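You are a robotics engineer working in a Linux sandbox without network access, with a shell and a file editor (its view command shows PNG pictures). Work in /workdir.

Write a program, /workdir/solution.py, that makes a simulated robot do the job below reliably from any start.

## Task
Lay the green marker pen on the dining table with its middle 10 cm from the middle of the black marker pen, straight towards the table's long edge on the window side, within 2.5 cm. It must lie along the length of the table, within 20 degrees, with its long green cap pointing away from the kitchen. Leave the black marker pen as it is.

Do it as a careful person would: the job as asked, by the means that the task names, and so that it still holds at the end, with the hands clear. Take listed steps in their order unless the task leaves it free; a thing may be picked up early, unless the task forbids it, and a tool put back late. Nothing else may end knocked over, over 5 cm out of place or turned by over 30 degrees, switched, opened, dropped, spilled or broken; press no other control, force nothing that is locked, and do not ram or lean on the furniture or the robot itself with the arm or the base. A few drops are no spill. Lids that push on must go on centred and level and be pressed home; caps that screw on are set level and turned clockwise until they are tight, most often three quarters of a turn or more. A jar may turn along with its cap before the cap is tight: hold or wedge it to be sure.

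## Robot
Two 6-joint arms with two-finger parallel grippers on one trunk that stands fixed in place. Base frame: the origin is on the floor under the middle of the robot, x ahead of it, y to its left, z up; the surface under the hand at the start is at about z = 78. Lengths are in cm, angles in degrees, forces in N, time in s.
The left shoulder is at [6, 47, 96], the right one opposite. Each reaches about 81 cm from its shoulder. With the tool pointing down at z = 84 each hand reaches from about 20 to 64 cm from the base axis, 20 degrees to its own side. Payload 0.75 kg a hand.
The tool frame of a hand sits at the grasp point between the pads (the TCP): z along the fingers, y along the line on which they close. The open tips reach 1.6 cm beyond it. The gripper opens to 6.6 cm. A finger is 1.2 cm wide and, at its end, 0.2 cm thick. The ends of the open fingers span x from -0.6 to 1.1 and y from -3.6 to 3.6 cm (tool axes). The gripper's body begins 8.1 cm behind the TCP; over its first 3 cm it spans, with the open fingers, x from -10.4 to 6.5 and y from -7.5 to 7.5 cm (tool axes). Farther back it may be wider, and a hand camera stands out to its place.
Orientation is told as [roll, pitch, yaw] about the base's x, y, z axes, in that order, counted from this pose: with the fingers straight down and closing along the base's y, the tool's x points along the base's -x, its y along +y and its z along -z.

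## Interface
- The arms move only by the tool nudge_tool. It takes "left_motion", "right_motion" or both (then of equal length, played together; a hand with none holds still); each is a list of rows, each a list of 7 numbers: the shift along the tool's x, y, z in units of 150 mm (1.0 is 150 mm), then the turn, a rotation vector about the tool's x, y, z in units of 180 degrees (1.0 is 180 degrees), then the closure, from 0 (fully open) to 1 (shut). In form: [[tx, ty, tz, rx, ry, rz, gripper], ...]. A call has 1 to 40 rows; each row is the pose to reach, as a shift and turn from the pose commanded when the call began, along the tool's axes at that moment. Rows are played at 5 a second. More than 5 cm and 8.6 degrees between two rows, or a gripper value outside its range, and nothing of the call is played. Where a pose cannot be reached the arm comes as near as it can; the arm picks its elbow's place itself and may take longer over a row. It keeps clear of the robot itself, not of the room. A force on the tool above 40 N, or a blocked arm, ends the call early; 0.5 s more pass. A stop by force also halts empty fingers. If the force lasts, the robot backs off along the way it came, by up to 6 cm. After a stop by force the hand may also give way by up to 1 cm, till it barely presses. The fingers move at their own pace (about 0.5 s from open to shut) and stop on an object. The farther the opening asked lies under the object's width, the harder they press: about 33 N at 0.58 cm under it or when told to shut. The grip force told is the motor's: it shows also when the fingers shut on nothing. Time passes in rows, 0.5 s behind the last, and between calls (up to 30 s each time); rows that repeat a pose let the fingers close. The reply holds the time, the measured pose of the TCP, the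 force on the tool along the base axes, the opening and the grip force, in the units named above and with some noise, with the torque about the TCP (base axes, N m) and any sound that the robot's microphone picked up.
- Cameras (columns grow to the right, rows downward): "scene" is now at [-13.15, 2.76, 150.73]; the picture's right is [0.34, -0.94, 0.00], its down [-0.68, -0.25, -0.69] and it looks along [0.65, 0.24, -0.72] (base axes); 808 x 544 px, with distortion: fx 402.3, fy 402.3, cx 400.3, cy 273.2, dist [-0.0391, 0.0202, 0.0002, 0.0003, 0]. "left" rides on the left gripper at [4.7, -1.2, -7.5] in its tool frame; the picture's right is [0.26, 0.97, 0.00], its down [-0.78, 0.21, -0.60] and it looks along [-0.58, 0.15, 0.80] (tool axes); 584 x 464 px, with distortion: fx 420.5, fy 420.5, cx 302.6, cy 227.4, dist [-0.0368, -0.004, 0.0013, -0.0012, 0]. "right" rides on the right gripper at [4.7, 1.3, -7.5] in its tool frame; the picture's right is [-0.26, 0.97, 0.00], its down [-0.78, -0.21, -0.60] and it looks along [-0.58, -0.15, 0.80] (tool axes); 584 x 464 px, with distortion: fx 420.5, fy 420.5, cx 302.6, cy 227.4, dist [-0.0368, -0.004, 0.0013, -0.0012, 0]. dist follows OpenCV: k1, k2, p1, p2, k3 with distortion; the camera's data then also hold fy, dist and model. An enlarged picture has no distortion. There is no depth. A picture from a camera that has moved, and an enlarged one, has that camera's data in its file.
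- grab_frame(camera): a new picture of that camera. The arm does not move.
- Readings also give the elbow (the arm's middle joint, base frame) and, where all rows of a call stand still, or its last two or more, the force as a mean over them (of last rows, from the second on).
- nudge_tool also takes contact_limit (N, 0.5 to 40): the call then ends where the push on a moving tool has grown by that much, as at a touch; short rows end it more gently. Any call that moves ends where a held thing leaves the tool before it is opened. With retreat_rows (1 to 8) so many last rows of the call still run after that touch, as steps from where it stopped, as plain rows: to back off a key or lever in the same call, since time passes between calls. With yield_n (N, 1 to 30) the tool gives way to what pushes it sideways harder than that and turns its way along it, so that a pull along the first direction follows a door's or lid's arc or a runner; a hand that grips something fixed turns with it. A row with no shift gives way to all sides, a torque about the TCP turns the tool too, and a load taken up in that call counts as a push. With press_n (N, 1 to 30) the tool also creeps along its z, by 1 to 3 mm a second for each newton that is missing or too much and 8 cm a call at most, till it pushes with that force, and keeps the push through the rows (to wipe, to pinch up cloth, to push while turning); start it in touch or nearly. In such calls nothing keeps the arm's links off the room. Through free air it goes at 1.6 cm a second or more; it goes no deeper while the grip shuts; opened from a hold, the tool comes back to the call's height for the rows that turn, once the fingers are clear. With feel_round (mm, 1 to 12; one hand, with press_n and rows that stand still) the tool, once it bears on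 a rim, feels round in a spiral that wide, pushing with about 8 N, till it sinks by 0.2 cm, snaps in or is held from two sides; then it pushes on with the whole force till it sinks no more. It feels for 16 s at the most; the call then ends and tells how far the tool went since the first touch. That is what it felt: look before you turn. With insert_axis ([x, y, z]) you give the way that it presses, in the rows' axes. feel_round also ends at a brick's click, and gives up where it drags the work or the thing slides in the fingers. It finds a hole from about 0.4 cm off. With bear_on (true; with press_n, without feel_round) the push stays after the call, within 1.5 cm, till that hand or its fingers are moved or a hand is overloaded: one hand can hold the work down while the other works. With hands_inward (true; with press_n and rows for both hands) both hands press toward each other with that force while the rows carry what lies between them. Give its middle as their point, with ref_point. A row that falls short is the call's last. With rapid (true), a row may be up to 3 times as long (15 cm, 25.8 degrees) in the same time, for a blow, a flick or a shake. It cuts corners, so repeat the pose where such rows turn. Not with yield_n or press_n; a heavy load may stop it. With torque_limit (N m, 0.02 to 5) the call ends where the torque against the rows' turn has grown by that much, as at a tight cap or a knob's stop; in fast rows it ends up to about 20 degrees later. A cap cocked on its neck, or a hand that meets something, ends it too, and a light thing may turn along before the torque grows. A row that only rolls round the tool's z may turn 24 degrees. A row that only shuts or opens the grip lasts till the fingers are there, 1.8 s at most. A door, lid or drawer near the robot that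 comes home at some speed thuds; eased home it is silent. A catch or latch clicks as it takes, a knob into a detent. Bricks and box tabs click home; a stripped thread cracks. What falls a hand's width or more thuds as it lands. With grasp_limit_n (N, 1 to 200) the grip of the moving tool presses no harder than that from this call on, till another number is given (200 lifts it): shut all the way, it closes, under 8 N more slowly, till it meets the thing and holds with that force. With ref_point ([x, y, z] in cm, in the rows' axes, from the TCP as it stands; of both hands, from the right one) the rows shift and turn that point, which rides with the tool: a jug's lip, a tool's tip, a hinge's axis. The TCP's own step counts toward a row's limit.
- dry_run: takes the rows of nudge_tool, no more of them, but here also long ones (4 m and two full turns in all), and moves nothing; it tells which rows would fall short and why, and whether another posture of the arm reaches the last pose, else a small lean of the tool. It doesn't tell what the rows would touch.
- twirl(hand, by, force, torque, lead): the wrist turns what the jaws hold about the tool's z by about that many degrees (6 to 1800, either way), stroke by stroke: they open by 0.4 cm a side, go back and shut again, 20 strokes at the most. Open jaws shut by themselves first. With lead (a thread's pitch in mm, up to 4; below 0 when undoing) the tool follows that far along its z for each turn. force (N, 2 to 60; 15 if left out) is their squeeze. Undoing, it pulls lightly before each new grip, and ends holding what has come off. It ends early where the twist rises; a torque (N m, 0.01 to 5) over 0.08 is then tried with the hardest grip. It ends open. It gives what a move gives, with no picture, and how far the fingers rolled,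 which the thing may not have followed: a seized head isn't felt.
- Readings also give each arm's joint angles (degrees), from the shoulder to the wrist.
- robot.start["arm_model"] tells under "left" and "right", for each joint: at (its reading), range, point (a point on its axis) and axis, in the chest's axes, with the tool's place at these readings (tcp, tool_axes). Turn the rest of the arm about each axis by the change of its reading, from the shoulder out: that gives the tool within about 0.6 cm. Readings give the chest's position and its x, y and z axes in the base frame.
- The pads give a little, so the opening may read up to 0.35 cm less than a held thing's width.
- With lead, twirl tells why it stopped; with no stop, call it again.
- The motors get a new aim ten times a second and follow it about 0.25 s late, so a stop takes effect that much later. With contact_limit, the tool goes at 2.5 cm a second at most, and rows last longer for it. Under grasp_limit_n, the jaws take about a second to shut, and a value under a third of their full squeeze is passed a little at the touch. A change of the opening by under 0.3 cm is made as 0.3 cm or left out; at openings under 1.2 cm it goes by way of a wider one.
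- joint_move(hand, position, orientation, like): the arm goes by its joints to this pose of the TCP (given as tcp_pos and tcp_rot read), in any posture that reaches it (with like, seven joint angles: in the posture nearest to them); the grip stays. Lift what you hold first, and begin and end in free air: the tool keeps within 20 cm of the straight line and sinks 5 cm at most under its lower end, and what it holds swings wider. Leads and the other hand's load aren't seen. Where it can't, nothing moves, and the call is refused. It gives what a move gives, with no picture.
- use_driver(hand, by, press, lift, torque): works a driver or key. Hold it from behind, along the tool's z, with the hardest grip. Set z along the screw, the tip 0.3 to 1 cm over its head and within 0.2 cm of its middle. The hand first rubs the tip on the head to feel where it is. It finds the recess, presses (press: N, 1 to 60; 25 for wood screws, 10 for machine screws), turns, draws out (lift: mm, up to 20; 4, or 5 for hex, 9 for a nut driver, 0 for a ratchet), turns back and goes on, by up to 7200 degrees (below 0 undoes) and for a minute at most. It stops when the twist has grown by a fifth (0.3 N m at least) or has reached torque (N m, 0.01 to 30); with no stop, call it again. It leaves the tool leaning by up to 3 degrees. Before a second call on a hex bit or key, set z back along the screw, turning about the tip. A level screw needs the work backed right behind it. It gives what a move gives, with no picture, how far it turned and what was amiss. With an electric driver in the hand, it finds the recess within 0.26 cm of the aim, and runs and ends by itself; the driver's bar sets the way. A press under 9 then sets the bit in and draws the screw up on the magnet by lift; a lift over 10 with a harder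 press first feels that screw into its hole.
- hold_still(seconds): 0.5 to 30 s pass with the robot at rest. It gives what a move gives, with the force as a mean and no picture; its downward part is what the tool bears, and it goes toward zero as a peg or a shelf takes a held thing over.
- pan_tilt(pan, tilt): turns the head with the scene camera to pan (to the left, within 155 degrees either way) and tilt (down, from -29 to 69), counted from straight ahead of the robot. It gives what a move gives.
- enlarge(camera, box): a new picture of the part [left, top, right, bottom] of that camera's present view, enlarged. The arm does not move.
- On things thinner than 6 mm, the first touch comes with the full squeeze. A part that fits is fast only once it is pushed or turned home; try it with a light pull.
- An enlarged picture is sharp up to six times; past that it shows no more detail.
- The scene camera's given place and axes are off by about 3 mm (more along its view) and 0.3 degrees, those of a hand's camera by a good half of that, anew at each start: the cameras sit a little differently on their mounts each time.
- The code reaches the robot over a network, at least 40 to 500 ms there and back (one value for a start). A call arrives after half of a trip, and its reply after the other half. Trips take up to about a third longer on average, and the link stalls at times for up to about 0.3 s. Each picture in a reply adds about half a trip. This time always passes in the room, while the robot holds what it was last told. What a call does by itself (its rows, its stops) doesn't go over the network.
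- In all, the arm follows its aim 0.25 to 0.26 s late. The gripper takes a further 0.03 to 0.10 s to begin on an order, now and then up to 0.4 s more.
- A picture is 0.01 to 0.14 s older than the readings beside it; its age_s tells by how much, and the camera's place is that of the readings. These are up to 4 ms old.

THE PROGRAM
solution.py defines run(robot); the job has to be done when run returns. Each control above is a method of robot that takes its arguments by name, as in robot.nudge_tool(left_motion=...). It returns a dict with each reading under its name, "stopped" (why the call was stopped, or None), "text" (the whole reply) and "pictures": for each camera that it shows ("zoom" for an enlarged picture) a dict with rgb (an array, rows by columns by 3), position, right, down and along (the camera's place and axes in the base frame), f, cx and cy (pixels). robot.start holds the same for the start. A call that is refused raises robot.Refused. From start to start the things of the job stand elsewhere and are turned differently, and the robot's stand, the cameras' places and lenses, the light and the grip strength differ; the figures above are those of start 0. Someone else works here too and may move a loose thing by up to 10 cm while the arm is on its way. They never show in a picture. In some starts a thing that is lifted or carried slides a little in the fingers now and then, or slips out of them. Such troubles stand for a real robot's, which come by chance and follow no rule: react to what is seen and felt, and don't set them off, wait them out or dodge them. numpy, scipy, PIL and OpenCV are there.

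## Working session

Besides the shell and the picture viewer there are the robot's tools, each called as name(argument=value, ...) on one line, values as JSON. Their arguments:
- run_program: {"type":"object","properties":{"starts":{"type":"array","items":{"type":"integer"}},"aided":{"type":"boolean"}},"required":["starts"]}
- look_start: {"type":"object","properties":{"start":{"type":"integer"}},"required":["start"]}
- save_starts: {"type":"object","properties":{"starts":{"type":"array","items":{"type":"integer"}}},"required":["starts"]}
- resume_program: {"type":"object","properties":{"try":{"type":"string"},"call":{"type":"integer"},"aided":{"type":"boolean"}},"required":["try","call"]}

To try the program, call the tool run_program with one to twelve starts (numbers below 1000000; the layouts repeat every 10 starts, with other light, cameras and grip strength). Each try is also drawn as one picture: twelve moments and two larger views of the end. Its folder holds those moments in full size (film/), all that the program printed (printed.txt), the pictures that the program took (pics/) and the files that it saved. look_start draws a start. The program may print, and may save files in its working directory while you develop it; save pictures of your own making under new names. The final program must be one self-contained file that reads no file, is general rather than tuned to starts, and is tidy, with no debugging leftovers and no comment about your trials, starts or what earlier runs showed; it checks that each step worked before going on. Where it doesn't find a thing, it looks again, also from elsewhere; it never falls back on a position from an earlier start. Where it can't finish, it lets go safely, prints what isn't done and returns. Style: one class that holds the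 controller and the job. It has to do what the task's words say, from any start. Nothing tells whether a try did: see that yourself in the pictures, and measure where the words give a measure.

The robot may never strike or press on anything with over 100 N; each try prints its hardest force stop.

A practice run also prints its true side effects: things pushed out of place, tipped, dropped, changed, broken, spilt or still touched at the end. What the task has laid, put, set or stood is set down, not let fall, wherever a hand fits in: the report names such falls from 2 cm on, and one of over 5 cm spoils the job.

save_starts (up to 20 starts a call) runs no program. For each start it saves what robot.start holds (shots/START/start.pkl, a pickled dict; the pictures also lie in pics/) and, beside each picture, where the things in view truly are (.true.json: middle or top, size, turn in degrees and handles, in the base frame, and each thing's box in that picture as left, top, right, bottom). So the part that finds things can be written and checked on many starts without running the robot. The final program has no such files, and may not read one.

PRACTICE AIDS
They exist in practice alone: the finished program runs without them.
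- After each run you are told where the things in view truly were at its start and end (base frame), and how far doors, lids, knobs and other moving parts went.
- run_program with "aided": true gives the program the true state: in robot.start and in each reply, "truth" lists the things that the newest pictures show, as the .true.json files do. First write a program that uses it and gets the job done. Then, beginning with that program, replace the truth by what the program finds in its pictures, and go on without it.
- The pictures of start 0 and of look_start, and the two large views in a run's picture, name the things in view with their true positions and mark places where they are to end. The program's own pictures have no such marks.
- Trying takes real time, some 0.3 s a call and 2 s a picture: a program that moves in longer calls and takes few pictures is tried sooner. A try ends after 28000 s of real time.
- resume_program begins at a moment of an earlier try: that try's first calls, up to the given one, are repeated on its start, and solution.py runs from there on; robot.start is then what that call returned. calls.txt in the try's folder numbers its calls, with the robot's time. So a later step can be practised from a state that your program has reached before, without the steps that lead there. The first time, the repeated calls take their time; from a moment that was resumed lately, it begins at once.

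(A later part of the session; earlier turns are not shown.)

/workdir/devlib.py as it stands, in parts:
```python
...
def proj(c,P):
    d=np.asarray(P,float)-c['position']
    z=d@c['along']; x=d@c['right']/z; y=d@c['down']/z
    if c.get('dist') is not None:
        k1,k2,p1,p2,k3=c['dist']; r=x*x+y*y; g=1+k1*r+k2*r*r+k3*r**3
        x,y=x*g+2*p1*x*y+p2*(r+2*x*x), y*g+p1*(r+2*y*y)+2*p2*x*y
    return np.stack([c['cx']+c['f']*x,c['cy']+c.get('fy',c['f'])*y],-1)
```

run_program(starts=[13,14,15,16,17,18,19,20,21,31,41,51], aided=true)

```text
start 13: the program ran to its end; ended at 5 s after 6 calls; force stops 0; side effects: none; picture: runs/005_start13/film.png
truly, at the start (base frame, cm): marker pen middle [55.1, 2.6, 78.9], turned 130.0 degrees; marker pen middle [57.5, -22.6, 78.9], turned -180.0 degrees
truly, at the end (base frame, cm): marker pen middle [55.1, 2.6, 78.9], turned 130.0 degrees; marker pen middle [57.5, -22.6, 78.9], turned -180.0 degrees
move left [ 28  44 103] -> [28.05, 44.09, 102.63] [-0.6, 1.0, 0.1] F [13.6, -3.3, 5.4] op 6.6 t 3.0 None []
move right [ 28 -44 103] -> [28.32, -43.89, 102.93] [0.3, 0.3, 0.0] F [13.4, 2.7, 3.7] op 6.6 t 3.0 None []

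start 14: the program ran to its end; ended at 6 s after 6 calls; force stops 0; side effects: none; picture: runs/005_start14/film.png
truly, at the start (base frame, cm): marker pen middle [47.6, 5.2, 78.9], turned 130.0 degrees; marker pen middle [72.4, 1.1, 78.9], turned -180.0 degrees
truly, at the end (base frame, cm): marker pen middle [47.6, 5.2, 78.9], turned 130.0 degrees
move left [ 28  44 103] -> [27.98, 44.1, 102.86] [0.0, 0.5, 0.2] F [12.0, -3.0, 6.5] op 6.61 t 3.1 None []
move right [ 28 -44 103] -> [28.13, -43.96, 102.75] [0.7, 0.2, -0.1] F [12.7, 3.0, 4.1] op 6.61 t 3.1 None []

start 15: the program ran to its end; ended at 5 s after 6 calls; force stops 0; side effects: none; picture: runs/005_start15/film.png
truly, at the start (base frame, cm): marker pen middle [58.0, 19.2, 78.9], turned 130.0 degrees; marker pen middle [65.8, -21.0, 78.9], turned -180.0 degrees
truly, at the end (base frame, cm): marker pen middle [58.0, 19.2, 78.9], turned 130.0 degrees
move left [ 28  44 103] -> [28.26, 43.98, 102.88] [-0.5, 0.0, 0.1] F [12.0, -2.1, 2.1] op 6.59 t 2.8 None []
move right [ 28 -44 103] -> [28.14, -43.93, 102.82] [0.6, 0.4, 0.0] F [11.9, 3.5, 6.8] op 6.59 t 2.8 None []

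start 16: the program ran to its end; ended at 7 s after 6 calls; force stops 0; side effects: none; picture: runs/005_start16/film.png
truly, at the start (base frame, cm): marker pen middle [45.2, -1.0, 78.9], turned 130.0 degrees; marker pen middle [56.3, -35.6, 78.9], turned -180.0 degrees
truly, at the end (base frame, cm): marker pen middle [45.2, -1.0, 78.9], turned 130.0 degrees; marker pen middle [56.3, -35.6, 78.9], turned -180.0 degrees; potted fern middle [23.2, 83.6, 115.0], turned 90.0 degrees
move left [ 28  44 103] -> [28.08, 43.89, 102.76] [-0.9, 0.3, 0.0] F [11.8, -3.1, 4.3] op 6.6 t 3.1 None []
move right [ 28 -44 103] -> [28.17, -43.88, 102.92] [0.3, -0.1, -0.1] F [11.6, 2.7, 3.7] op 6.6 t 3.1 None []

start 17: the program ran to its end; ended at 6 s after 6 calls; force stops 0; side effects: none; picture: runs/005_start17/film.png
truly, at the start (base frame, cm): marker pen middle [51.2, -2.6, 78.9], turned 130.0 degrees; marker pen middle [64.8, -24.0, 78.9], turned -180.0 degrees
truly, at the end (base frame, cm): marker pen middle [51.2, -2.6, 78.9], turned 130.0 degrees
move left [ 28  44 103] -> [28.08, 43.91, 102.91] [-0.6, 0.2, 0.1] F [13.4, -2.3, 5.0] op 6.61 t 2.9 None []
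move right [ 28 -44 103] -> [28.09, -43.89, 103.06] [0.5, 0.1, -0.1] F [10.7, 3.4, 4.1] op 6.61 t 2.9 None []

start 18: the program ran to its end; ended at 5 s after 6 calls; force stops 0; side effects: none; picture: runs/005_start18/film.png
truly, at the start (base frame, cm): marker pen middle [51.0, 0.2, 78.9], turned 130.0 degrees
truly, at the end (base frame, cm): marker pen middle [51.0, 0.2, 78.9], turned 130.0 degrees
move left [ 28  44 103] -> [28.21, 44.12, 102.87] [-0.9, 0.1, 0.1] F [11.9, -2.5, 4.1] op 6.6 t 3.0 None []
move right [ 28 -44 103] -> [28.19, -43.97, 103.0] [0.5, 0.7, -0.1] F [10.9, 2.5, 5.7] op 6.6 t 3.0 None []

start 19: the program ran to its end; ended at 5 s after 6 calls; force stops 0; side effects: none; picture: runs/005_start19/film.png
truly, at the start (base frame, cm): marker pen middle [51.1, 5.7, 78.9], turned 130.0 degrees; marker pen middle [62.0, -28.1, 78.9], turned -180.0 degrees
truly, at the end (base frame, cm): marker pen middle [51.1, 5.7, 78.9], turned 130.0 degrees; marker pen middle [62.0, -28.1, 78.9], turned -180.0 degrees
move left [ 28  44 103] -> [28.02, 44.28, 102.72] [-0.7, 0.7, 0.1] F [11.3, -1.7, 5.3] op 6.6 t 2.8 None []
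move right [ 28 -44 103] -> [28.26, -43.92, 102.91] [0.4, -0.1, 0.0] F [12.2, 3.3, 3.9] op 6.6 t 2.8 None []

start 20: the program ran to its end; ended at 6 s after 6 calls; force stops 0; side effects: none; picture: runs/005_start20/film.png
truly, at the start (base frame, cm): marker pen middle [44.3, 6.4, 78.9], turned 130.0 degrees; marker pen middle [71.4, -29.1, 78.9], turned -180.0 degrees
truly, at the end (base frame, cm): marker pen middle [44.3, 6.4, 78.9], turned 130.0 degrees
move left [ 28  44 103] -> [28.12, 43.89, 102.82] [-0.7, 0.7, 0.1] F [11.3, -2.8, 5.7] op 6.6 t 3.0 None []
move right [ 28 -44 103] -> [28.32, -43.97, 102.65] [0.2, 0.3, 0.2] F [12.4, 3.0, 3.4] op 6.6 t 3.0 None []

start 21: the program ran to its end; ended at 7 s after 6 calls; force stops 0; side effects: none; picture: runs/005_start21/film.png
truly, at the start (base frame, cm): marker pen middle [51.6, 6.1, 78.9], turned 130.0 degrees; marker pen middle [56.2, -9.1, 78.9], turned -180.0 degrees
truly, at the end (base frame, cm): marker pen middle [51.6, 6.1, 78.9], turned 130.0 degrees; dining table top top [116.0, -7.5, 78.0], turned 90.0 degrees
move left [ 28  44 103] -> [28.2, 43.8, 102.77] [-0.7, 0.1, 0.0] F [10.8, -1.9, 3.1] op 6.6 t 2.9 None []
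move right [ 28 -44 103] -> [28.29, -43.83, 102.93] [0.4, -0.1, 0.0] F [13.0, 2.6, 4.3] op 6.6 t 2.9 None []

start 31: the program ran to its end; ended at 5 s after 6 calls; force stops 0; side effects: none; picture: runs/005_start31/film.png
truly, at the start (base frame, cm): marker pen middle [51.6, 6.1, 78.9], turned 130.0 degrees; marker pen middle [56.2, -9.1, 78.9], turned -180.0 degrees
truly, at the end (base frame, cm): marker pen middle [51.6, 6.1, 78.9], turned 130.0 degrees
move left [ 28  44 103] -> [27.91, 43.94, 102.84] [-0.6, 0.7, 0.1] F [9.8, -1.7, 4.8] op 6.6 t 2.8 None []
move right [ 28 -44 103] -> [28.34, -43.96, 102.91] [0.6, 0.1, 0.1] F [12.5, 3.7, 3.6] op 6.6 t 2.8 None []

start 41: the program ran to its end; ended at 7 s after 6 calls; force stops 0; side effects: none; picture: runs/005_start41/film.png
truly, at the start (base frame, cm): marker pen middle [51.6, 6.1, 78.9], turned 130.0 degrees; marker pen middle [56.2, -9.1, 78.9], turned -180.0 degrees
truly, at the end (base frame, cm): marker pen middle [51.6, 6.1, 78.9], turned 130.0 degrees
move left [ 28  44 103] -> [28.19, 43.87, 102.99] [-0.4, 0.5, 0.0] F [9.9, -2.1, 5.1] op 6.6 t 2.9 None []
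move right [ 28 -44 103] -> [28.3, -43.93, 102.81] [0.6, 0.1, -0.1] F [11.6, 3.8, 4.3] op 6.6 t 2.9 None []

start 51: the program ran to its end; ended at 6 s after 6 calls; force stops 0; side effects: none; picture: runs/005_start51/film.png
truly, at the start (base frame, cm): marker pen middle [51.6, 6.1, 78.9], turned 130.0 degrees; marker pen middle [56.2, -9.1, 78.9], turned -180.0 degrees
truly, at the end (base frame, cm): marker pen middle [51.6, 6.1, 78.9], turned 130.0 degrees
move left [ 28  44 103] -> [28.22, 43.95, 102.86] [-0.6, 0.1, 0.1] F [10.7, -3.1, 3.7] op 6.6 t 2.9 None []
move right [ 28 -44 103] -> [28.17, -43.97, 102.91] [0.7, 0.1, -0.1] F [11.7, 2.7, 3.4] op 6.6 t 2.9 None []
```

```bash
cd /workdir && cat > view1.py <<'EOF'
import pickle,glob,cv2,numpy as np
fs=sorted(glob.glob('runs/00[45]_*/explore.pkl'),key=lambda f:int(f.split('start')[1].split('/')[0]))
D=[pickle.load(open(f,'rb')) for f in fs]
def grid(ims,cols,w,h,names):
    rows=(len(ims)+cols-1)//cols; M=np.zeros((rows*h,cols*w,3),np.uint8)
    for k,i in enumerate(ims):
        r,c=divmod(k,cols); t=cv2.resize(i,(w,h),interpolation=cv2.INTER_AREA)[...,::-1].copy(); cv2.putText(t,names[k],(3,12),0,.45,(0,255,255),1); M[r*h:(r+1)*h,c*w:(c+1)*w]=t
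    return M
if __name__=='__main__':
    names=[f.split('/')[1] for f in fs]
    cv2.imwrite('v/a.png',grid([d['wide']['rgb'] for d in D],4,484,326,names))
    cv2.imwrite('v/b.png',grid([d['zooms'][1]['rgb'][72:472,204:604] for d in D],6,320,320,names))
EOF
python3 view1.py
```

```text
(no output)
```

View /workdir/v/a.png

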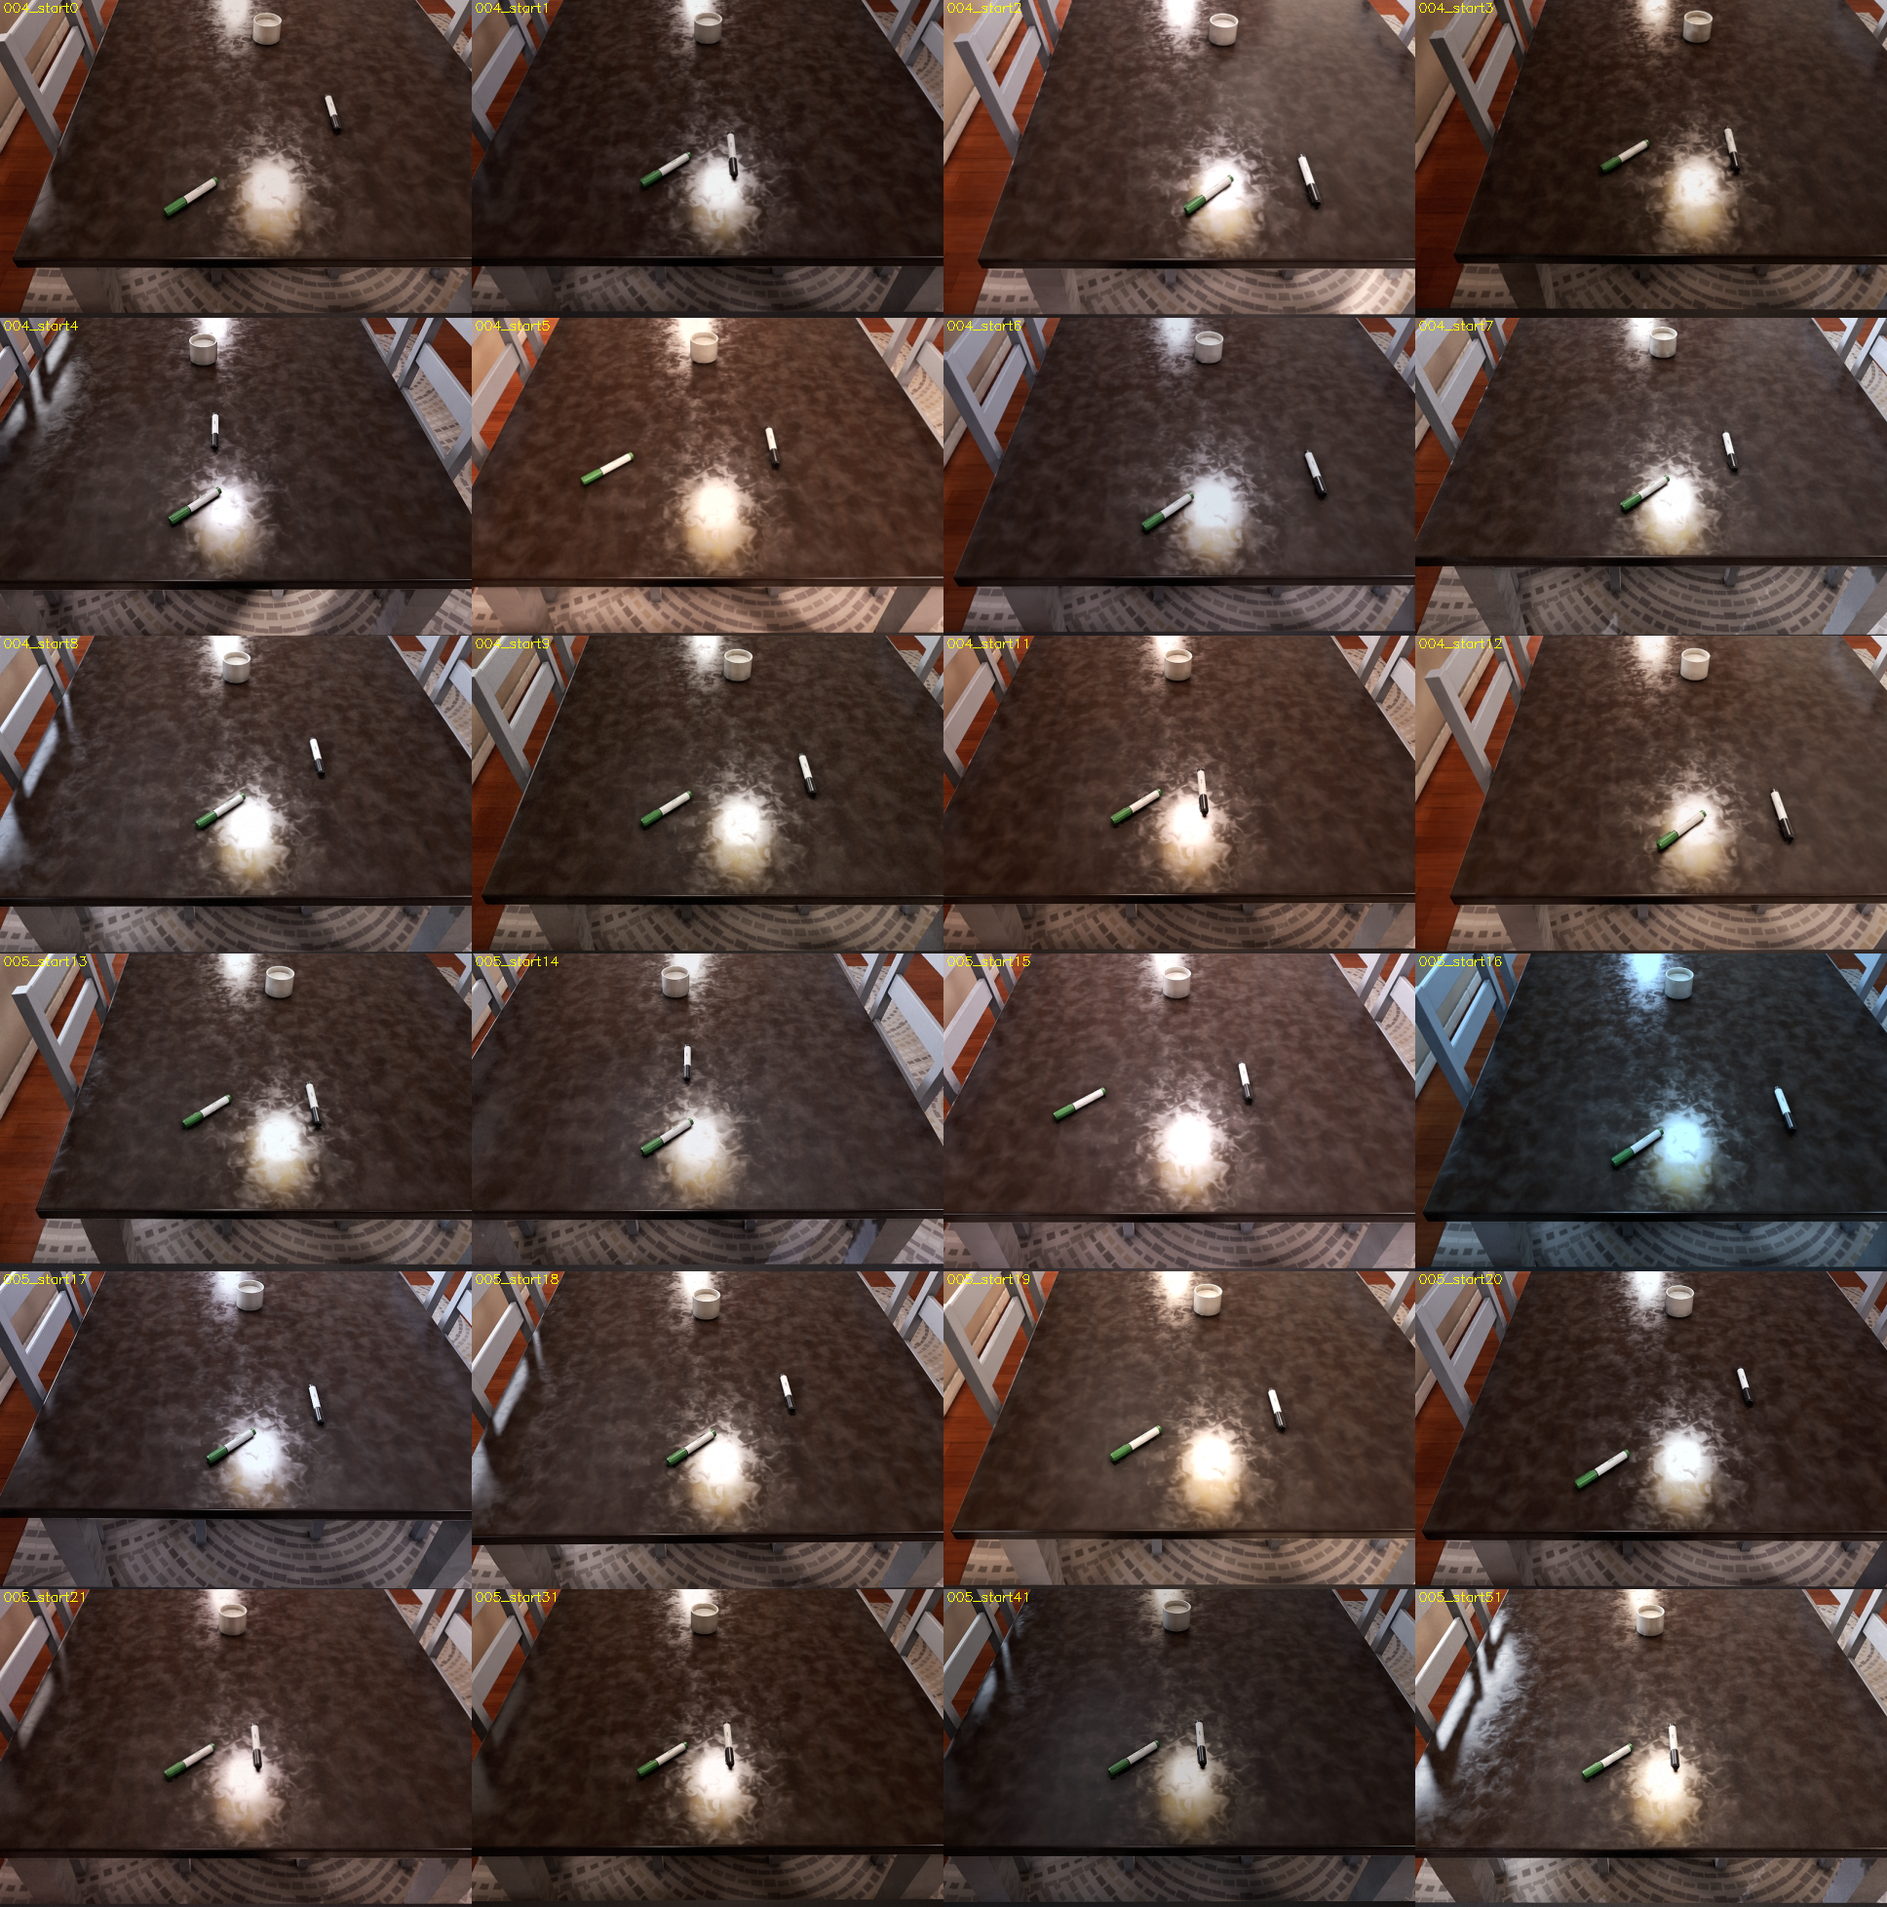

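View /workdir/v/b.png

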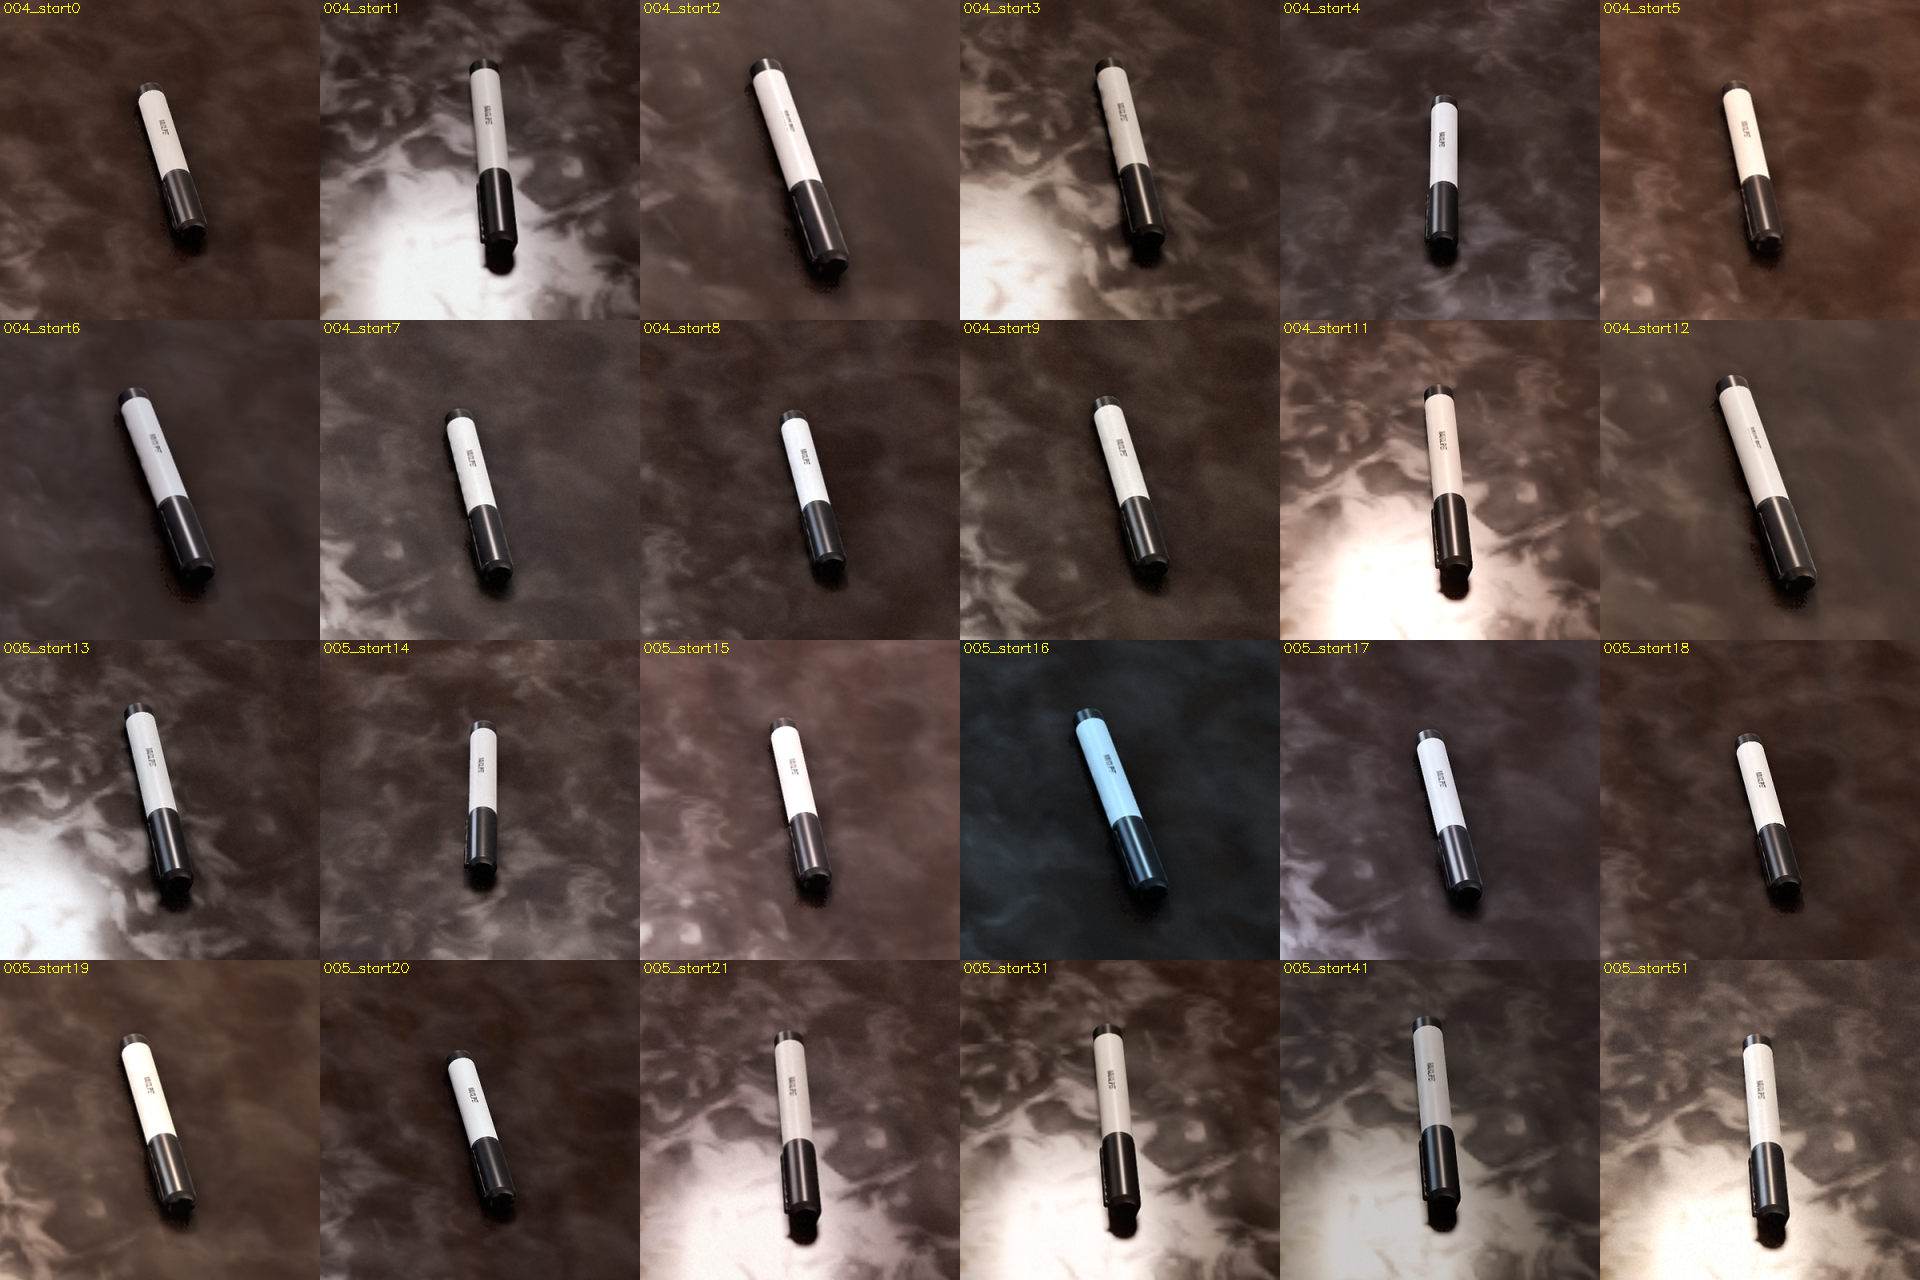

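```bash
cd /workdir && cat > prof.py <<'EOF'
from view1 import *
from devlib import *
ims=[];S=np.arange(-8.5,8.5,.04);U=np.arange(-2,2,.04)
res=[]
for d in D:
  for k,yaw in enumerate([-50,0]):
    c=d['zooms'][k]; C=np.array(list(d['lay'][k])+[78.87]); a=np.array([np.cos(np.radians(yaw)),np.sin(np.radians(yaw)),0])
    m=c['position']-C; m-=a*(m@a); m/=np.linalg.norm(m); n=np.cross(a,m)
    h=np.sqrt(np.clip(.82**2-U**2,0,None))
    P=C+S[None,:,None]*a+U[:,None,None]*n+h[:,None,None]*m
    uv=proj(c,P).astype(np.float32)
    im=cv2.remap(c['rgb'],uv[...,0],uv[...,1],cv2.INTER_LINEAR); ims.append(im)
    L=np.log(im[...,0].astype(float)+10)
    line=L[40:60].mean(0); g=np.gradient(cv2.GaussianBlur(line[None],(0,0),1.5)[0])
    i=np.argmax(g*(abs(S+2)<1.5)); j=np.argmin(g*(abs(S-6)<1.5))
    col=L[:,i+30:i+80].mean(1); gg=np.gradient(col)
    res.append((k,S[i],S[j],S[j]-S[i],U[np.argmax(gg[:50])],U[50+np.argmin(gg[50:])]))
    if k==0: print(im[40:60,i-90:i-20].reshape(-1,3).mean(0).round(),im[40:60,i+20:i+90].reshape(-1,3).mean(0).round(),end=' ')
    else: print(im[40:60,i-90:i-20].reshape(-1,3).mean(0).round(),im[40:60,i+20:i+90].reshape(-1,3).mean(0).round())
res=np.array(res)
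for k in (0,1): print(res[res[:,0]==k].mean(0).round(2),res[res[:,0]==k].std(0).round(2))
cv2.imwrite('v/a.png',grid(ims[:24],4,len(S),len(U),['']*48))
tops=[]
for d in D[:8]:
    X,Y=np.meshgrid(np.arange(230,10,-.5),np.arange(80,-90,-.5),indexing='ij')
    uv=proj(d['scene'],np.stack([X,Y,X*0+78],-1)).astype(np.float32)
    tops.append(cv2.remap(d['scene']['rgb'],uv[...,0],uv[...,1],cv2.INTER_LINEAR))
cv2.imwrite('v/b.png',grid(tops,4,340,440,['']*8))
EOF
python3 prof.py
```

```text
[ 76. 117.  63.] [207. 191. 182.] [56. 49. 48.] [155. 145. 140.]
[61. 98. 56.] [190. 180. 177.] [31. 26. 27.] [156. 146. 143.]
[ 90. 128.  78.] [227. 213. 208.] [110.  98.  95.] [248. 238. 235.]
[30. 59. 22.] [155. 139. 127.] [21. 16. 15.] [125. 111. 102.]
[ 82. 122.  78.] [216. 211. 212.] [65. 58. 60.] [227. 222. 225.]
[114. 156.  89.] [252. 235. 218.] [89. 71. 64.] [249. 238. 221.]
[58. 95. 57.] [183. 179. 184.] [60. 56. 61.] [193. 191. 197.]
[ 98. 137.  92.] [220. 215. 212.] [101.  94.  94.] [238. 235. 235.]
[ 94. 126.  90.] [191. 185. 185.] [64. 65. 72.] [195. 197. 202.]
[ 78. 125.  68.] [222. 214. 205.] [70. 69. 69.] [211. 207. 202.]
[ 92. 126.  70.] [237. 214. 200.] [87. 75. 71.] [241. 220. 208.]
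[100. 137.  79.] [225. 210. 199.] [68. 58. 56.] [227. 213. 205.]
[37. 77. 36.] [175. 168. 166.] [104. 100. 102.] [223. 222. 224.]
[44. 80. 43.] [168. 160. 160.] [81. 76. 78.] [227. 223. 225.]
[ 65. 108.  59.] [220. 204. 202.] [122. 108. 110.] [253. 252. 252.]
[30. 83. 50.] [143. 180. 208.] [ 80. 104. 123.] [175. 225. 251.]
[ 86. 128.  92.] [202. 202. 211.] [134. 136. 149.] [231. 237. 247.]
[76. 96. 65.] [179. 165. 158.] [91. 87. 90.] [245. 237. 234.]
[ 70. 118.  57.] [238. 220. 203.] [120. 106.  98.] [253. 252. 246.]
[ 80. 131.  78.] [217. 214. 214.] [66. 60. 61.] [230. 230. 230.]
[58. 89. 48.] [194. 175. 169.] [83. 70. 69.] [219. 202. 196.]
[36. 68. 29.] [161. 144. 133.] [84. 73. 68.] [218. 203. 193.]
[18. 42. 16.] [101.  94.  91.] [63. 57. 54.] [173. 166. 162.]
[ 94. 139.  83.] [235. 224. 213.] [129. 121. 118.] [245. 237. 229.]
[ 0.   -1.86  5.91  7.77 -0.79  0.95] [0.   0.36 0.37 0.04 0.35 0.36]
[ 1.   -1.92  5.9   7.82 -0.8   0.92] [0.   0.56 0.55 0.16 0.34 0.34]
```

View /workdir/v/a.png

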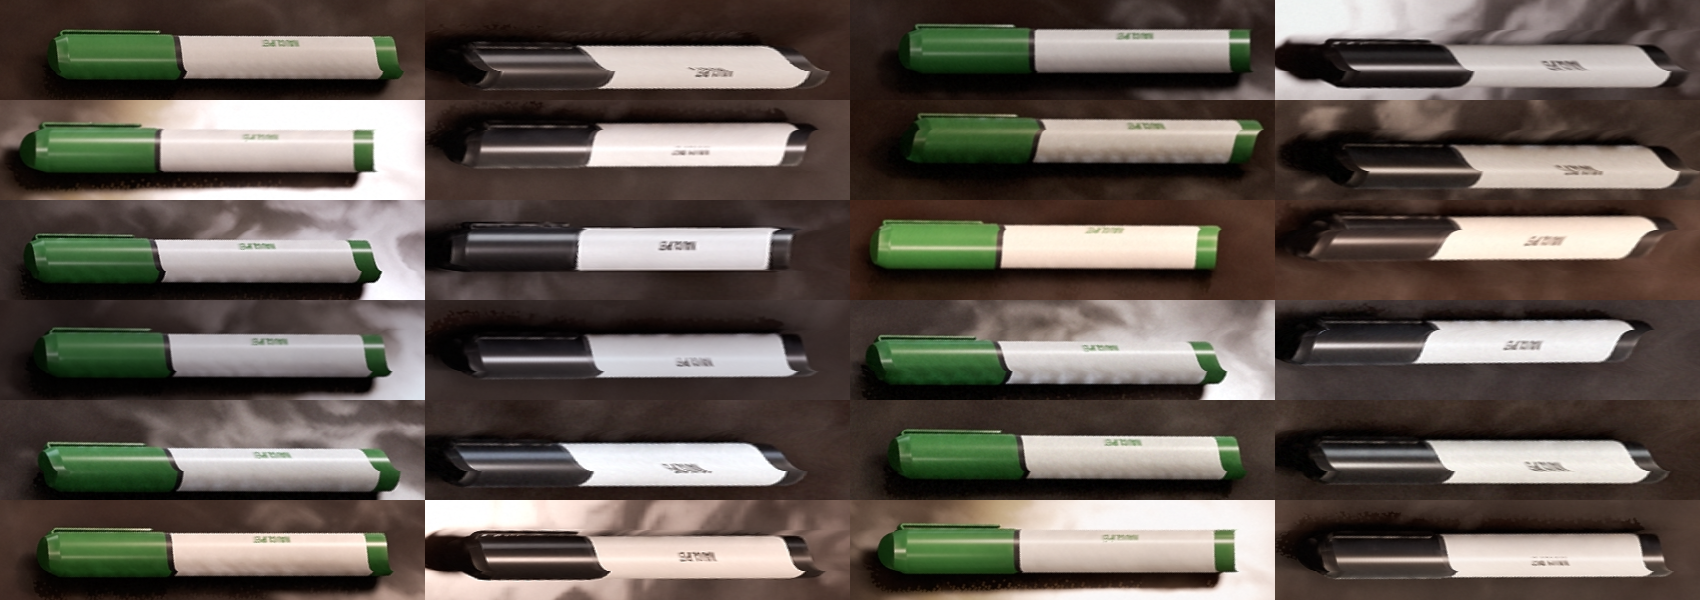

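View /workdir/v/b.png

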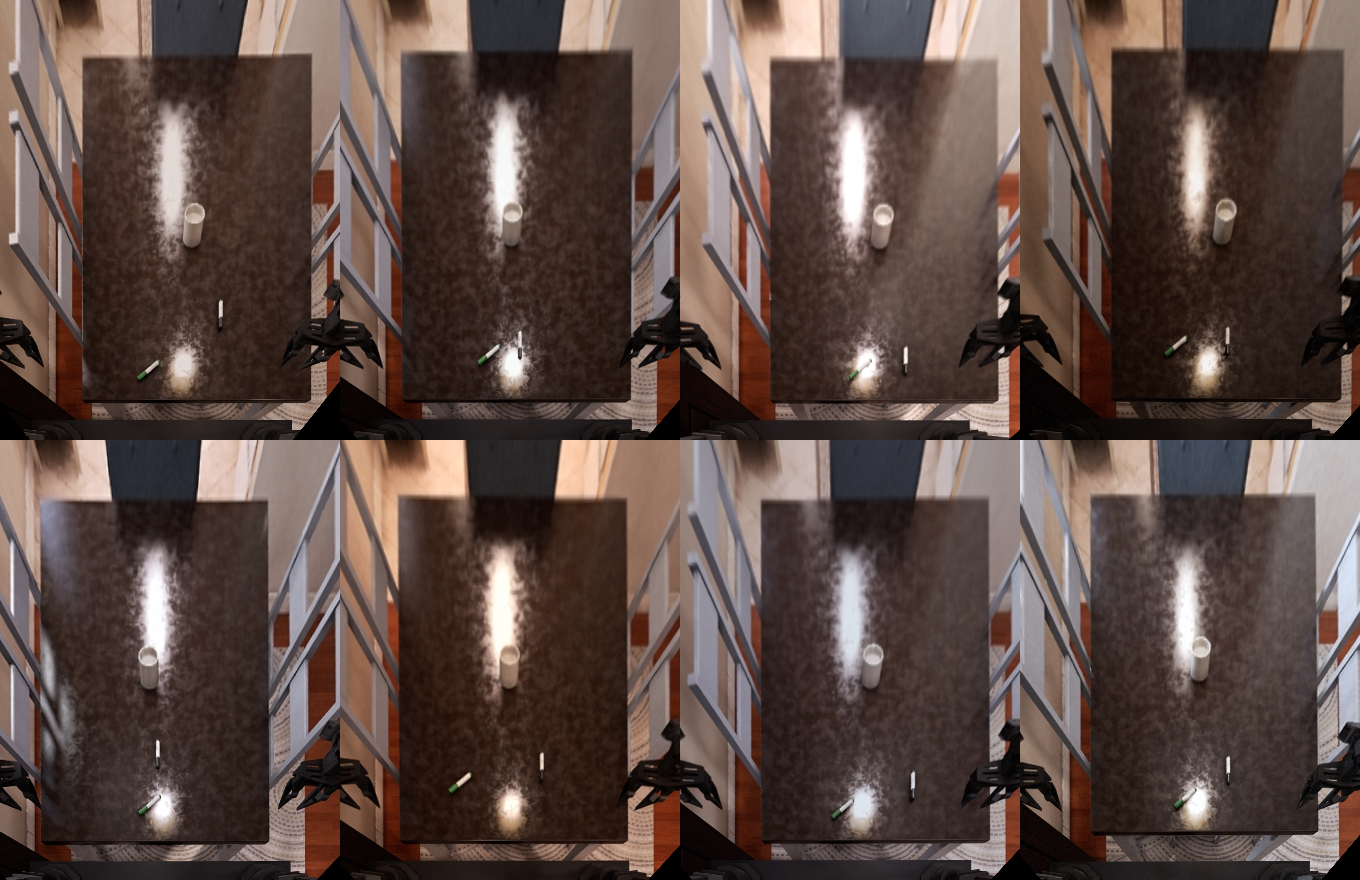

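```bash
cd /workdir && cat > vis.py <<'EOF'
import cv2, numpy as np
TABLE_Z=78.0
PEN_R=0.86
PEN_HALF=6.75
BARREL=(-1.88,5.92)
PEN_Z=TABLE_Z+0.9

def project(pic, pts):
    d = np.asarray(pts, np.float32) - np.float32(pic["position"])
    x, y, z = np.moveaxis(d @ np.float32([pic["right"], pic["down"], pic["along"]]).T, -1, 0)
    z = np.where(z > 0.5, z, np.nan)
    x, y = x / z, y / z
    if pic.get("dist") is not None:
        k1, k2, p1, p2, k3 = map(float, pic["dist"])
        r = x * x + y * y
        g = np.where(r < 3, 1 + r * (k1 + r * (k2 + r * k3)), np.nan)
        x, y = (x * g + 2 * p1 * x * y + p2 * (r + 2 * x * x),
                y * g + 2 * p2 * x * y + p1 * (r + 2 * y * y))
    return pic["cx"] + pic["f"] * x, pic["cy"] + pic.get("fy", pic["f"]) * y

def sample(pic, layer, pts):
    u, v = (np.nan_to_num(a, nan=-9).astype(np.float32) for a in project(pic, pts))
    return cv2.remap(layer, u, v, cv2.INTER_LINEAR, borderValue=(np.nan,) * 4)

def log_colours(pic):
    return np.log(cv2.GaussianBlur(pic["rgb"].astype(np.float32), (0, 0), 0.7) + 15)

def unit(deg):
    a=np.radians(deg); return np.stack([np.cos(a),np.sin(a),np.zeros_like(a)],-1)

def mean_seen(a, axis):
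    seen=np.isfinite(a)
    return np.where(seen,a,0).sum(axis)/np.maximum(seen.sum(axis),1e-9)

def pen_surface(pic, poses, along, across):
    """poses (n,5): x y z heading rise"""
    poses=np.float32(poses)
    mid=poses[:,:3]; rise=np.radians(poses[:,4:5])
    axis=unit(poses[:,3])*np.cos(rise)+np.float32([0,0,1])*np.sin(rise)
    facing=np.float32(pic['position'])-mid
    facing-=axis*(facing*axis).sum(1,keepdims=True)
    facing/=np.linalg.norm(facing,axis=1,keepdims=True)
    s,u=(a.ravel() for a in np.meshgrid(along,across,indexing='ij'))
    local=np.float32([s,u,np.sqrt(np.clip(PEN_R**2-u*u,0,None))]).T
    return mid[:,None]+local@np.stack([axis,np.cross(axis,facing),facing],1)

def pen_terms(pic, logs, poses):
    def patch(along, across):
        c=sample(pic,logs,pen_surface(pic,poses,along,across))
        return c.reshape(len(poses),len(along),len(across),3)
    def pale(c): return (c[...,0]+c[...,2])/2
    core=[-0.5,-0.17,0.17,0.5]
    cap=patch(np.linspace(-5.9,-2.5,5),core); barrel=patch(np.linspace(BARREL[0]+.5,BARREL[1]-.5,8),core)
    capl=pale(cap).mean(2); barl=pale(barrel).mean(2)
    level=mean_seen(barl,1)
    gaps=np.array([-.3,-.1,.1,.3])
    ring=pale(patch(BARREL[0]+gaps,core)); plug=pale(patch(BARREL[1]-gaps,core))
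    def step(p): return np.clip(np.nan_to_num(p[:,[3,2]]-p[:,[0,1]])/0.6,-1,1).mean((1,2))
    fl=pale(patch(np.linspace(-5.5,5.4,10),np.r_[PEN_R+gaps,-PEN_R-gaps]))
    flank=mean_seen(np.clip(abs(fl[...,[0,1,4,5]]-fl[...,[3,2,7,6]])/0.4,0,1),(1,2))
    dark=mean_seen(np.clip((level[:,None]-capl)/0.5,-1,1),1)
    even=1-mean_seen(np.clip(abs(pale(barrel)-level[:,None,None])/0.3,0,1),(1,2))
    def green(c): return mean_seen(c[...,1]-pale(c),(1,2))
    return np.stack([step(ring),step(plug),flank,dark,even],1), green(cap)-green(barrel)

def pen_score(pic,logs,poses,colour):
    t,g=pen_terms(pic,logs,poses)
    hue=np.clip((g-0.08)/0.1,0,1)
    if colour=='black': hue=1-hue
    return np.clip(np.c_[t,hue],0.03,1).prod(1)**(1/5)

def refine(pic,logs,pose,colour,spread,rounds=7,n=150):
    rng=np.random.default_rng(0)
    for k in range(rounds):
        tries=pose+rng.normal(size=(n,5))*spread*0.65**k; tries[0]=pose
        sc=pen_score(pic,logs,tries,colour); pose=tries[sc.argmax()]
    return pose,sc.max()

def proposals(pic,logs,xs,ys,inside=None):
    X,Y=np.meshgrid(xs,ys,indexing='ij')
    pts=np.stack([X,Y,np.full_like(X,PEN_Z+PEN_R*0.7)],-1)
    c=sample(pic,logs,pts); top=cv2.GaussianBlur((c[...,0]+c[...,2])/2,(0,0),1)
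    gx,gy=np.gradient(top,xs,ys); mag=np.nan_to_num(np.hypot(gx,gy))
    if inside is not None: mag*=inside(pts)
    keep=np.argsort(-mag,axis=None)[:1500]; keep=keep[mag.flat[keep]>0.25]
    head=(np.degrees(np.arctan2(gy.flat[keep],gx.flat[keep]))[:,None]+np.arange(-48,49,4)).ravel()
    edge=np.repeat(pts.reshape(-1,3)[keep],25,0)
    eye=pic['position']-edge
    edge=edge-eye*(PEN_R*.7/eye[:,2:])*0
    axis=unit(head)
    eye-=axis*(eye*axis).sum(1,keepdims=True); eye/=np.linalg.norm(eye,axis=1,keepdims=True)
    return edge,axis,eye,head
EOF
cat >> vis.py <<'EOF'
def find_pens(pic,xs,ys,inside=None,colours=('green','black')):
    logs=log_colours(pic)
    X,Y=np.meshgrid(xs,ys,indexing='ij')
    pts=np.stack([X,Y,np.full_like(X,PEN_Z+PEN_R)],-1)
    c=sample(pic,logs,pts); top=cv2.GaussianBlur((c[...,0]+c[...,2])/2,(0,0),0.8)
    gx,gy=np.gradient(top,xs,ys); mag=np.nan_to_num(np.hypot(gx,gy))
    if inside is not None: mag*=inside(pts)
    keep=np.argsort(-mag,axis=None)[:1200]
    turns=np.arange(-48,49,4)
    head=(np.degrees(np.arctan2(gy.flat[keep],gx.flat[keep]))[:,None]+turns).ravel()
    mid=np.repeat(pts.reshape(-1,3)[keep],len(turns),0)-BARREL[0]*unit(head)-[0,0,PEN_R]
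    poses=np.c_[mid,head,0*head]
    poses=poses[np.isfinite(head)]
    out={}
    for col in colours:
        sc=pen_score(pic,logs,poses,col); res=[]
        for k in range(5):
            p=poses[sc.argmax()]
            res.append(refine(pic,logs,p,col,np.array([.35,.35,0,3,0])))
            sc[(np.linalg.norm(poses[:,:2]-p[:2],axis=1)<2)&(np.cos(np.radians(poses[:,3]-p[3]))>.9)]=0
        out[col]=sorted(res,key=lambda r:-r[1])
    return out
EOF
cat > t1.py <<'EOF'
from view1 import *
from vis import *
import time
for f,d in zip(fs,D):
    t=time.time()
    r=find_pens(d['wide'],np.arange(32,98,.3),np.arange(-60,45,.3),inside=lambda p:(p[...,1]<30)&(p[...,1]>-52))
    s=f.split('/')[1]+' %.1fs'%(time.time()-t)
    for k,col in enumerate(['green','black']):
        p,sc=r[col][0]; e=p[:2]-d['lay'][k]
        others=[x[1] for x in r[col] if np.linalg.norm(x[0][:2]-p[:2])>2]
        z=d['zooms'][k]; lg=log_colours(z)
        p2,sc2=refine(z,lg,p,col,np.array([.35,.35,0,3,0]))
        s+=f" | {col} e={e.round(1)} {p[3]%360:.0f} sc={sc:.2f} nxt={max(others+[0]):.2f} z:{sc2:.2f} {(p2[:2]-p[:2]).round(1)}"
    print(s)
EOF
python3 t1.py
```

```text
004_start0 0.7s | green e=[ 0.2 -0.5] 310 sc=0.94 nxt=0.44 z:0.93 [-0.2 -0. ] | black e=[-24.3  31.9] 130 sc=0.89 nxt=0.88 z:0.06 [0. 0.]
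004_start1 0.5s | green e=[ 0.7 -0.4] 309 sc=0.87 nxt=0.44 z:0.89 [-0.1 -0. ] | black e=[ 0.6 -0.6] 0 sc=0.88 nxt=0.84 z:0.96 [-0.1 -0. ]
004_start2 0.5s | green e=[-0.2  0.2] 310 sc=0.79 nxt=0.57 z:0.88 [-0.   0.1] | black e=[-0.1  0.2] 2 sc=0.87 nxt=0.83 z:0.94 [-0.  -0.1]
004_start3 0.5s | green e=[ 1.3 -0.3] 308 sc=0.86 nxt=0.47 z:0.88 [-0.3 -0.1] | black e=[ 1.2 -0.7] 1 sc=0.86 nxt=0.84 z:0.93 [-0.1 -0. ]
004_start4 0.6s | green e=[-0.6  0.1] 311 sc=0.89 nxt=0.57 z:0.89 [-0.1 -0. ] | black e=[-0.6  0. ] 1 sc=0.90 nxt=0.86 z:0.93 [-0.1  0.1]
004_start5 0.5s | green e=[-0.2  0.6] 309 sc=0.91 nxt=0.43 z:0.97 [-0.1 -0. ] | black e=[-0.1  0.5] 1 sc=0.87 nxt=0.86 z:0.95 [-0.1 -0.1]
004_start6 0.5s | green e=[-0.1 -0.2] 310 sc=0.90 nxt=0.43 z:0.92 [-0.1  0.1] | black e=[ 0.2 -0.4] 1 sc=0.88 nxt=0.84 z:0.94 [-0.1  0. ]
004_start7 0.5s | green e=[-0.8  0.2] 310 sc=0.83 nxt=0.54 z:0.88 [-0.1 -0. ] | black e=[-0.8  0.3] 2 sc=0.89 nxt=0.87 z:0.93 [-0.1 -0. ]
004_start8 0.6s | green e=[-0.6 -0.6] 310 sc=0.84 nxt=0.48 z:0.85 [-0.1 -0. ] | black e=[-0.5 -0.6] 1 sc=0.88 nxt=0.85 z:0.95 [-0.1  0.1]
004_start9 0.5s | green e=[-0.  -0.3] 310 sc=0.91 nxt=0.47 z:0.91 [-0.1 -0. ] | black e=[ 0.  -0.5] 0 sc=0.89 nxt=0.87 z:0.94 [-0.  -0.1]
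004_start11 0.5s | green e=[ 0.1 -0.2] 310 sc=0.90 nxt=0.45 z:0.90 [-0.1  0. ] | black e=[ 0.2 -0.2] 1 sc=0.91 nxt=0.87 z:0.96 [-0.1 -0.1]
004_start12 0.5s | green e=[ 0.1 -0. ] 310 sc=0.82 nxt=0.56 z:0.90 [-0.1  0. ] | black e=[ 0.3 -0.2] 2 sc=0.89 nxt=0.85 z:0.95 [-0.1 -0.1]
005_start13 0.6s | green e=[0.6 0.1] 310 sc=0.89 nxt=0.50 z:0.90 [-0.1 -0. ] | black e=[0.6 0. ] 1 sc=0.89 nxt=0.85 z:0.95 [-0.1 -0. ]
005_start14 0.5s | green e=[0.6 0. ] 310 sc=0.87 nxt=0.56 z:0.89 [-0.1 -0. ] | black e=[ 0.8 -0.1] 360 sc=0.86 nxt=0.83 z:0.94 [-0. -0.]
005_start15 0.5s | green e=[0.2 0.4] 310 sc=0.91 nxt=0.43 z:0.92 [-0.1  0. ] | black e=[0.3 0.1] 2 sc=0.87 nxt=0.86 z:0.95 [-0.1 -0. ]
005_start16 0.5s | green e=[0.1 0.2] 310 sc=0.91 nxt=0.45 z:0.91 [-0.1  0. ] | black e=[0.1 0.1] 2 sc=0.90 nxt=0.86 z:0.96 [ 0. -0.]
005_start17 0.6s | green e=[-0.5 -0.2] 310 sc=0.84 nxt=0.54 z:0.84 [-0.1 -0. ] | black e=[-0.8 -0.3] 1 sc=0.85 nxt=0.83 z:0.90 [-0.1  0.1]
005_start18 0.5s | green e=[-0.9 -0.4] 310 sc=0.85 nxt=0.51 z:0.85 [-0.1 -0. ] | black e=[-0.9 -0.3] 1 sc=0.91 nxt=0.88 z:0.95 [-0.   0.1]
005_start19 0.5s | green e=[0.2 0.3] 310 sc=0.92 nxt=0.47 z:0.93 [-0.1 -0. ] | black e=[0.3 0.2] 1 sc=0.89 nxt=0.87 z:0.95 [-0.1 -0.1]
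005_start20 0.5s | green e=[-0.1  0.3] 310 sc=0.95 nxt=0.46 z:0.94 [-0.1 -0.1] | black e=[-0.4  0.2] 1 sc=0.92 nxt=0.91 z:0.94 [-0.1  0. ]
005_start21 0.6s | green e=[-0.1  0.4] 310 sc=0.86 nxt=0.42 z:0.89 [-0.1  0. ] | black e=[-0.1  0.4] 0 sc=0.83 nxt=0.82 z:0.93 [-0. -0.]
005_start31 0.5s | green e=[0.6 0.4] 309 sc=0.86 nxt=0.45 z:0.85 [-0.2 -0.1] | black e=[0.5 0.2] 0 sc=0.91 nxt=0.87 z:0.96 [-0.1 -0. ]
005_start41 0.5s | green e=[0.6 0.4] 310 sc=0.89 nxt=0.44 z:0.88 [-0. -0.] | black e=[0.8 0.3] 1 sc=0.89 nxt=0.86 z:0.94 [-0. -0.]
005_start51 0.5s | green e=[-0.3 -0. ] 310 sc=0.89 nxt=0.42 z:0.90 [-0.1 -0.1] | black e=[-0.4  0. ] 360 sc=0.84 nxt=0.84 z:0.88 [-0. -0.]
```

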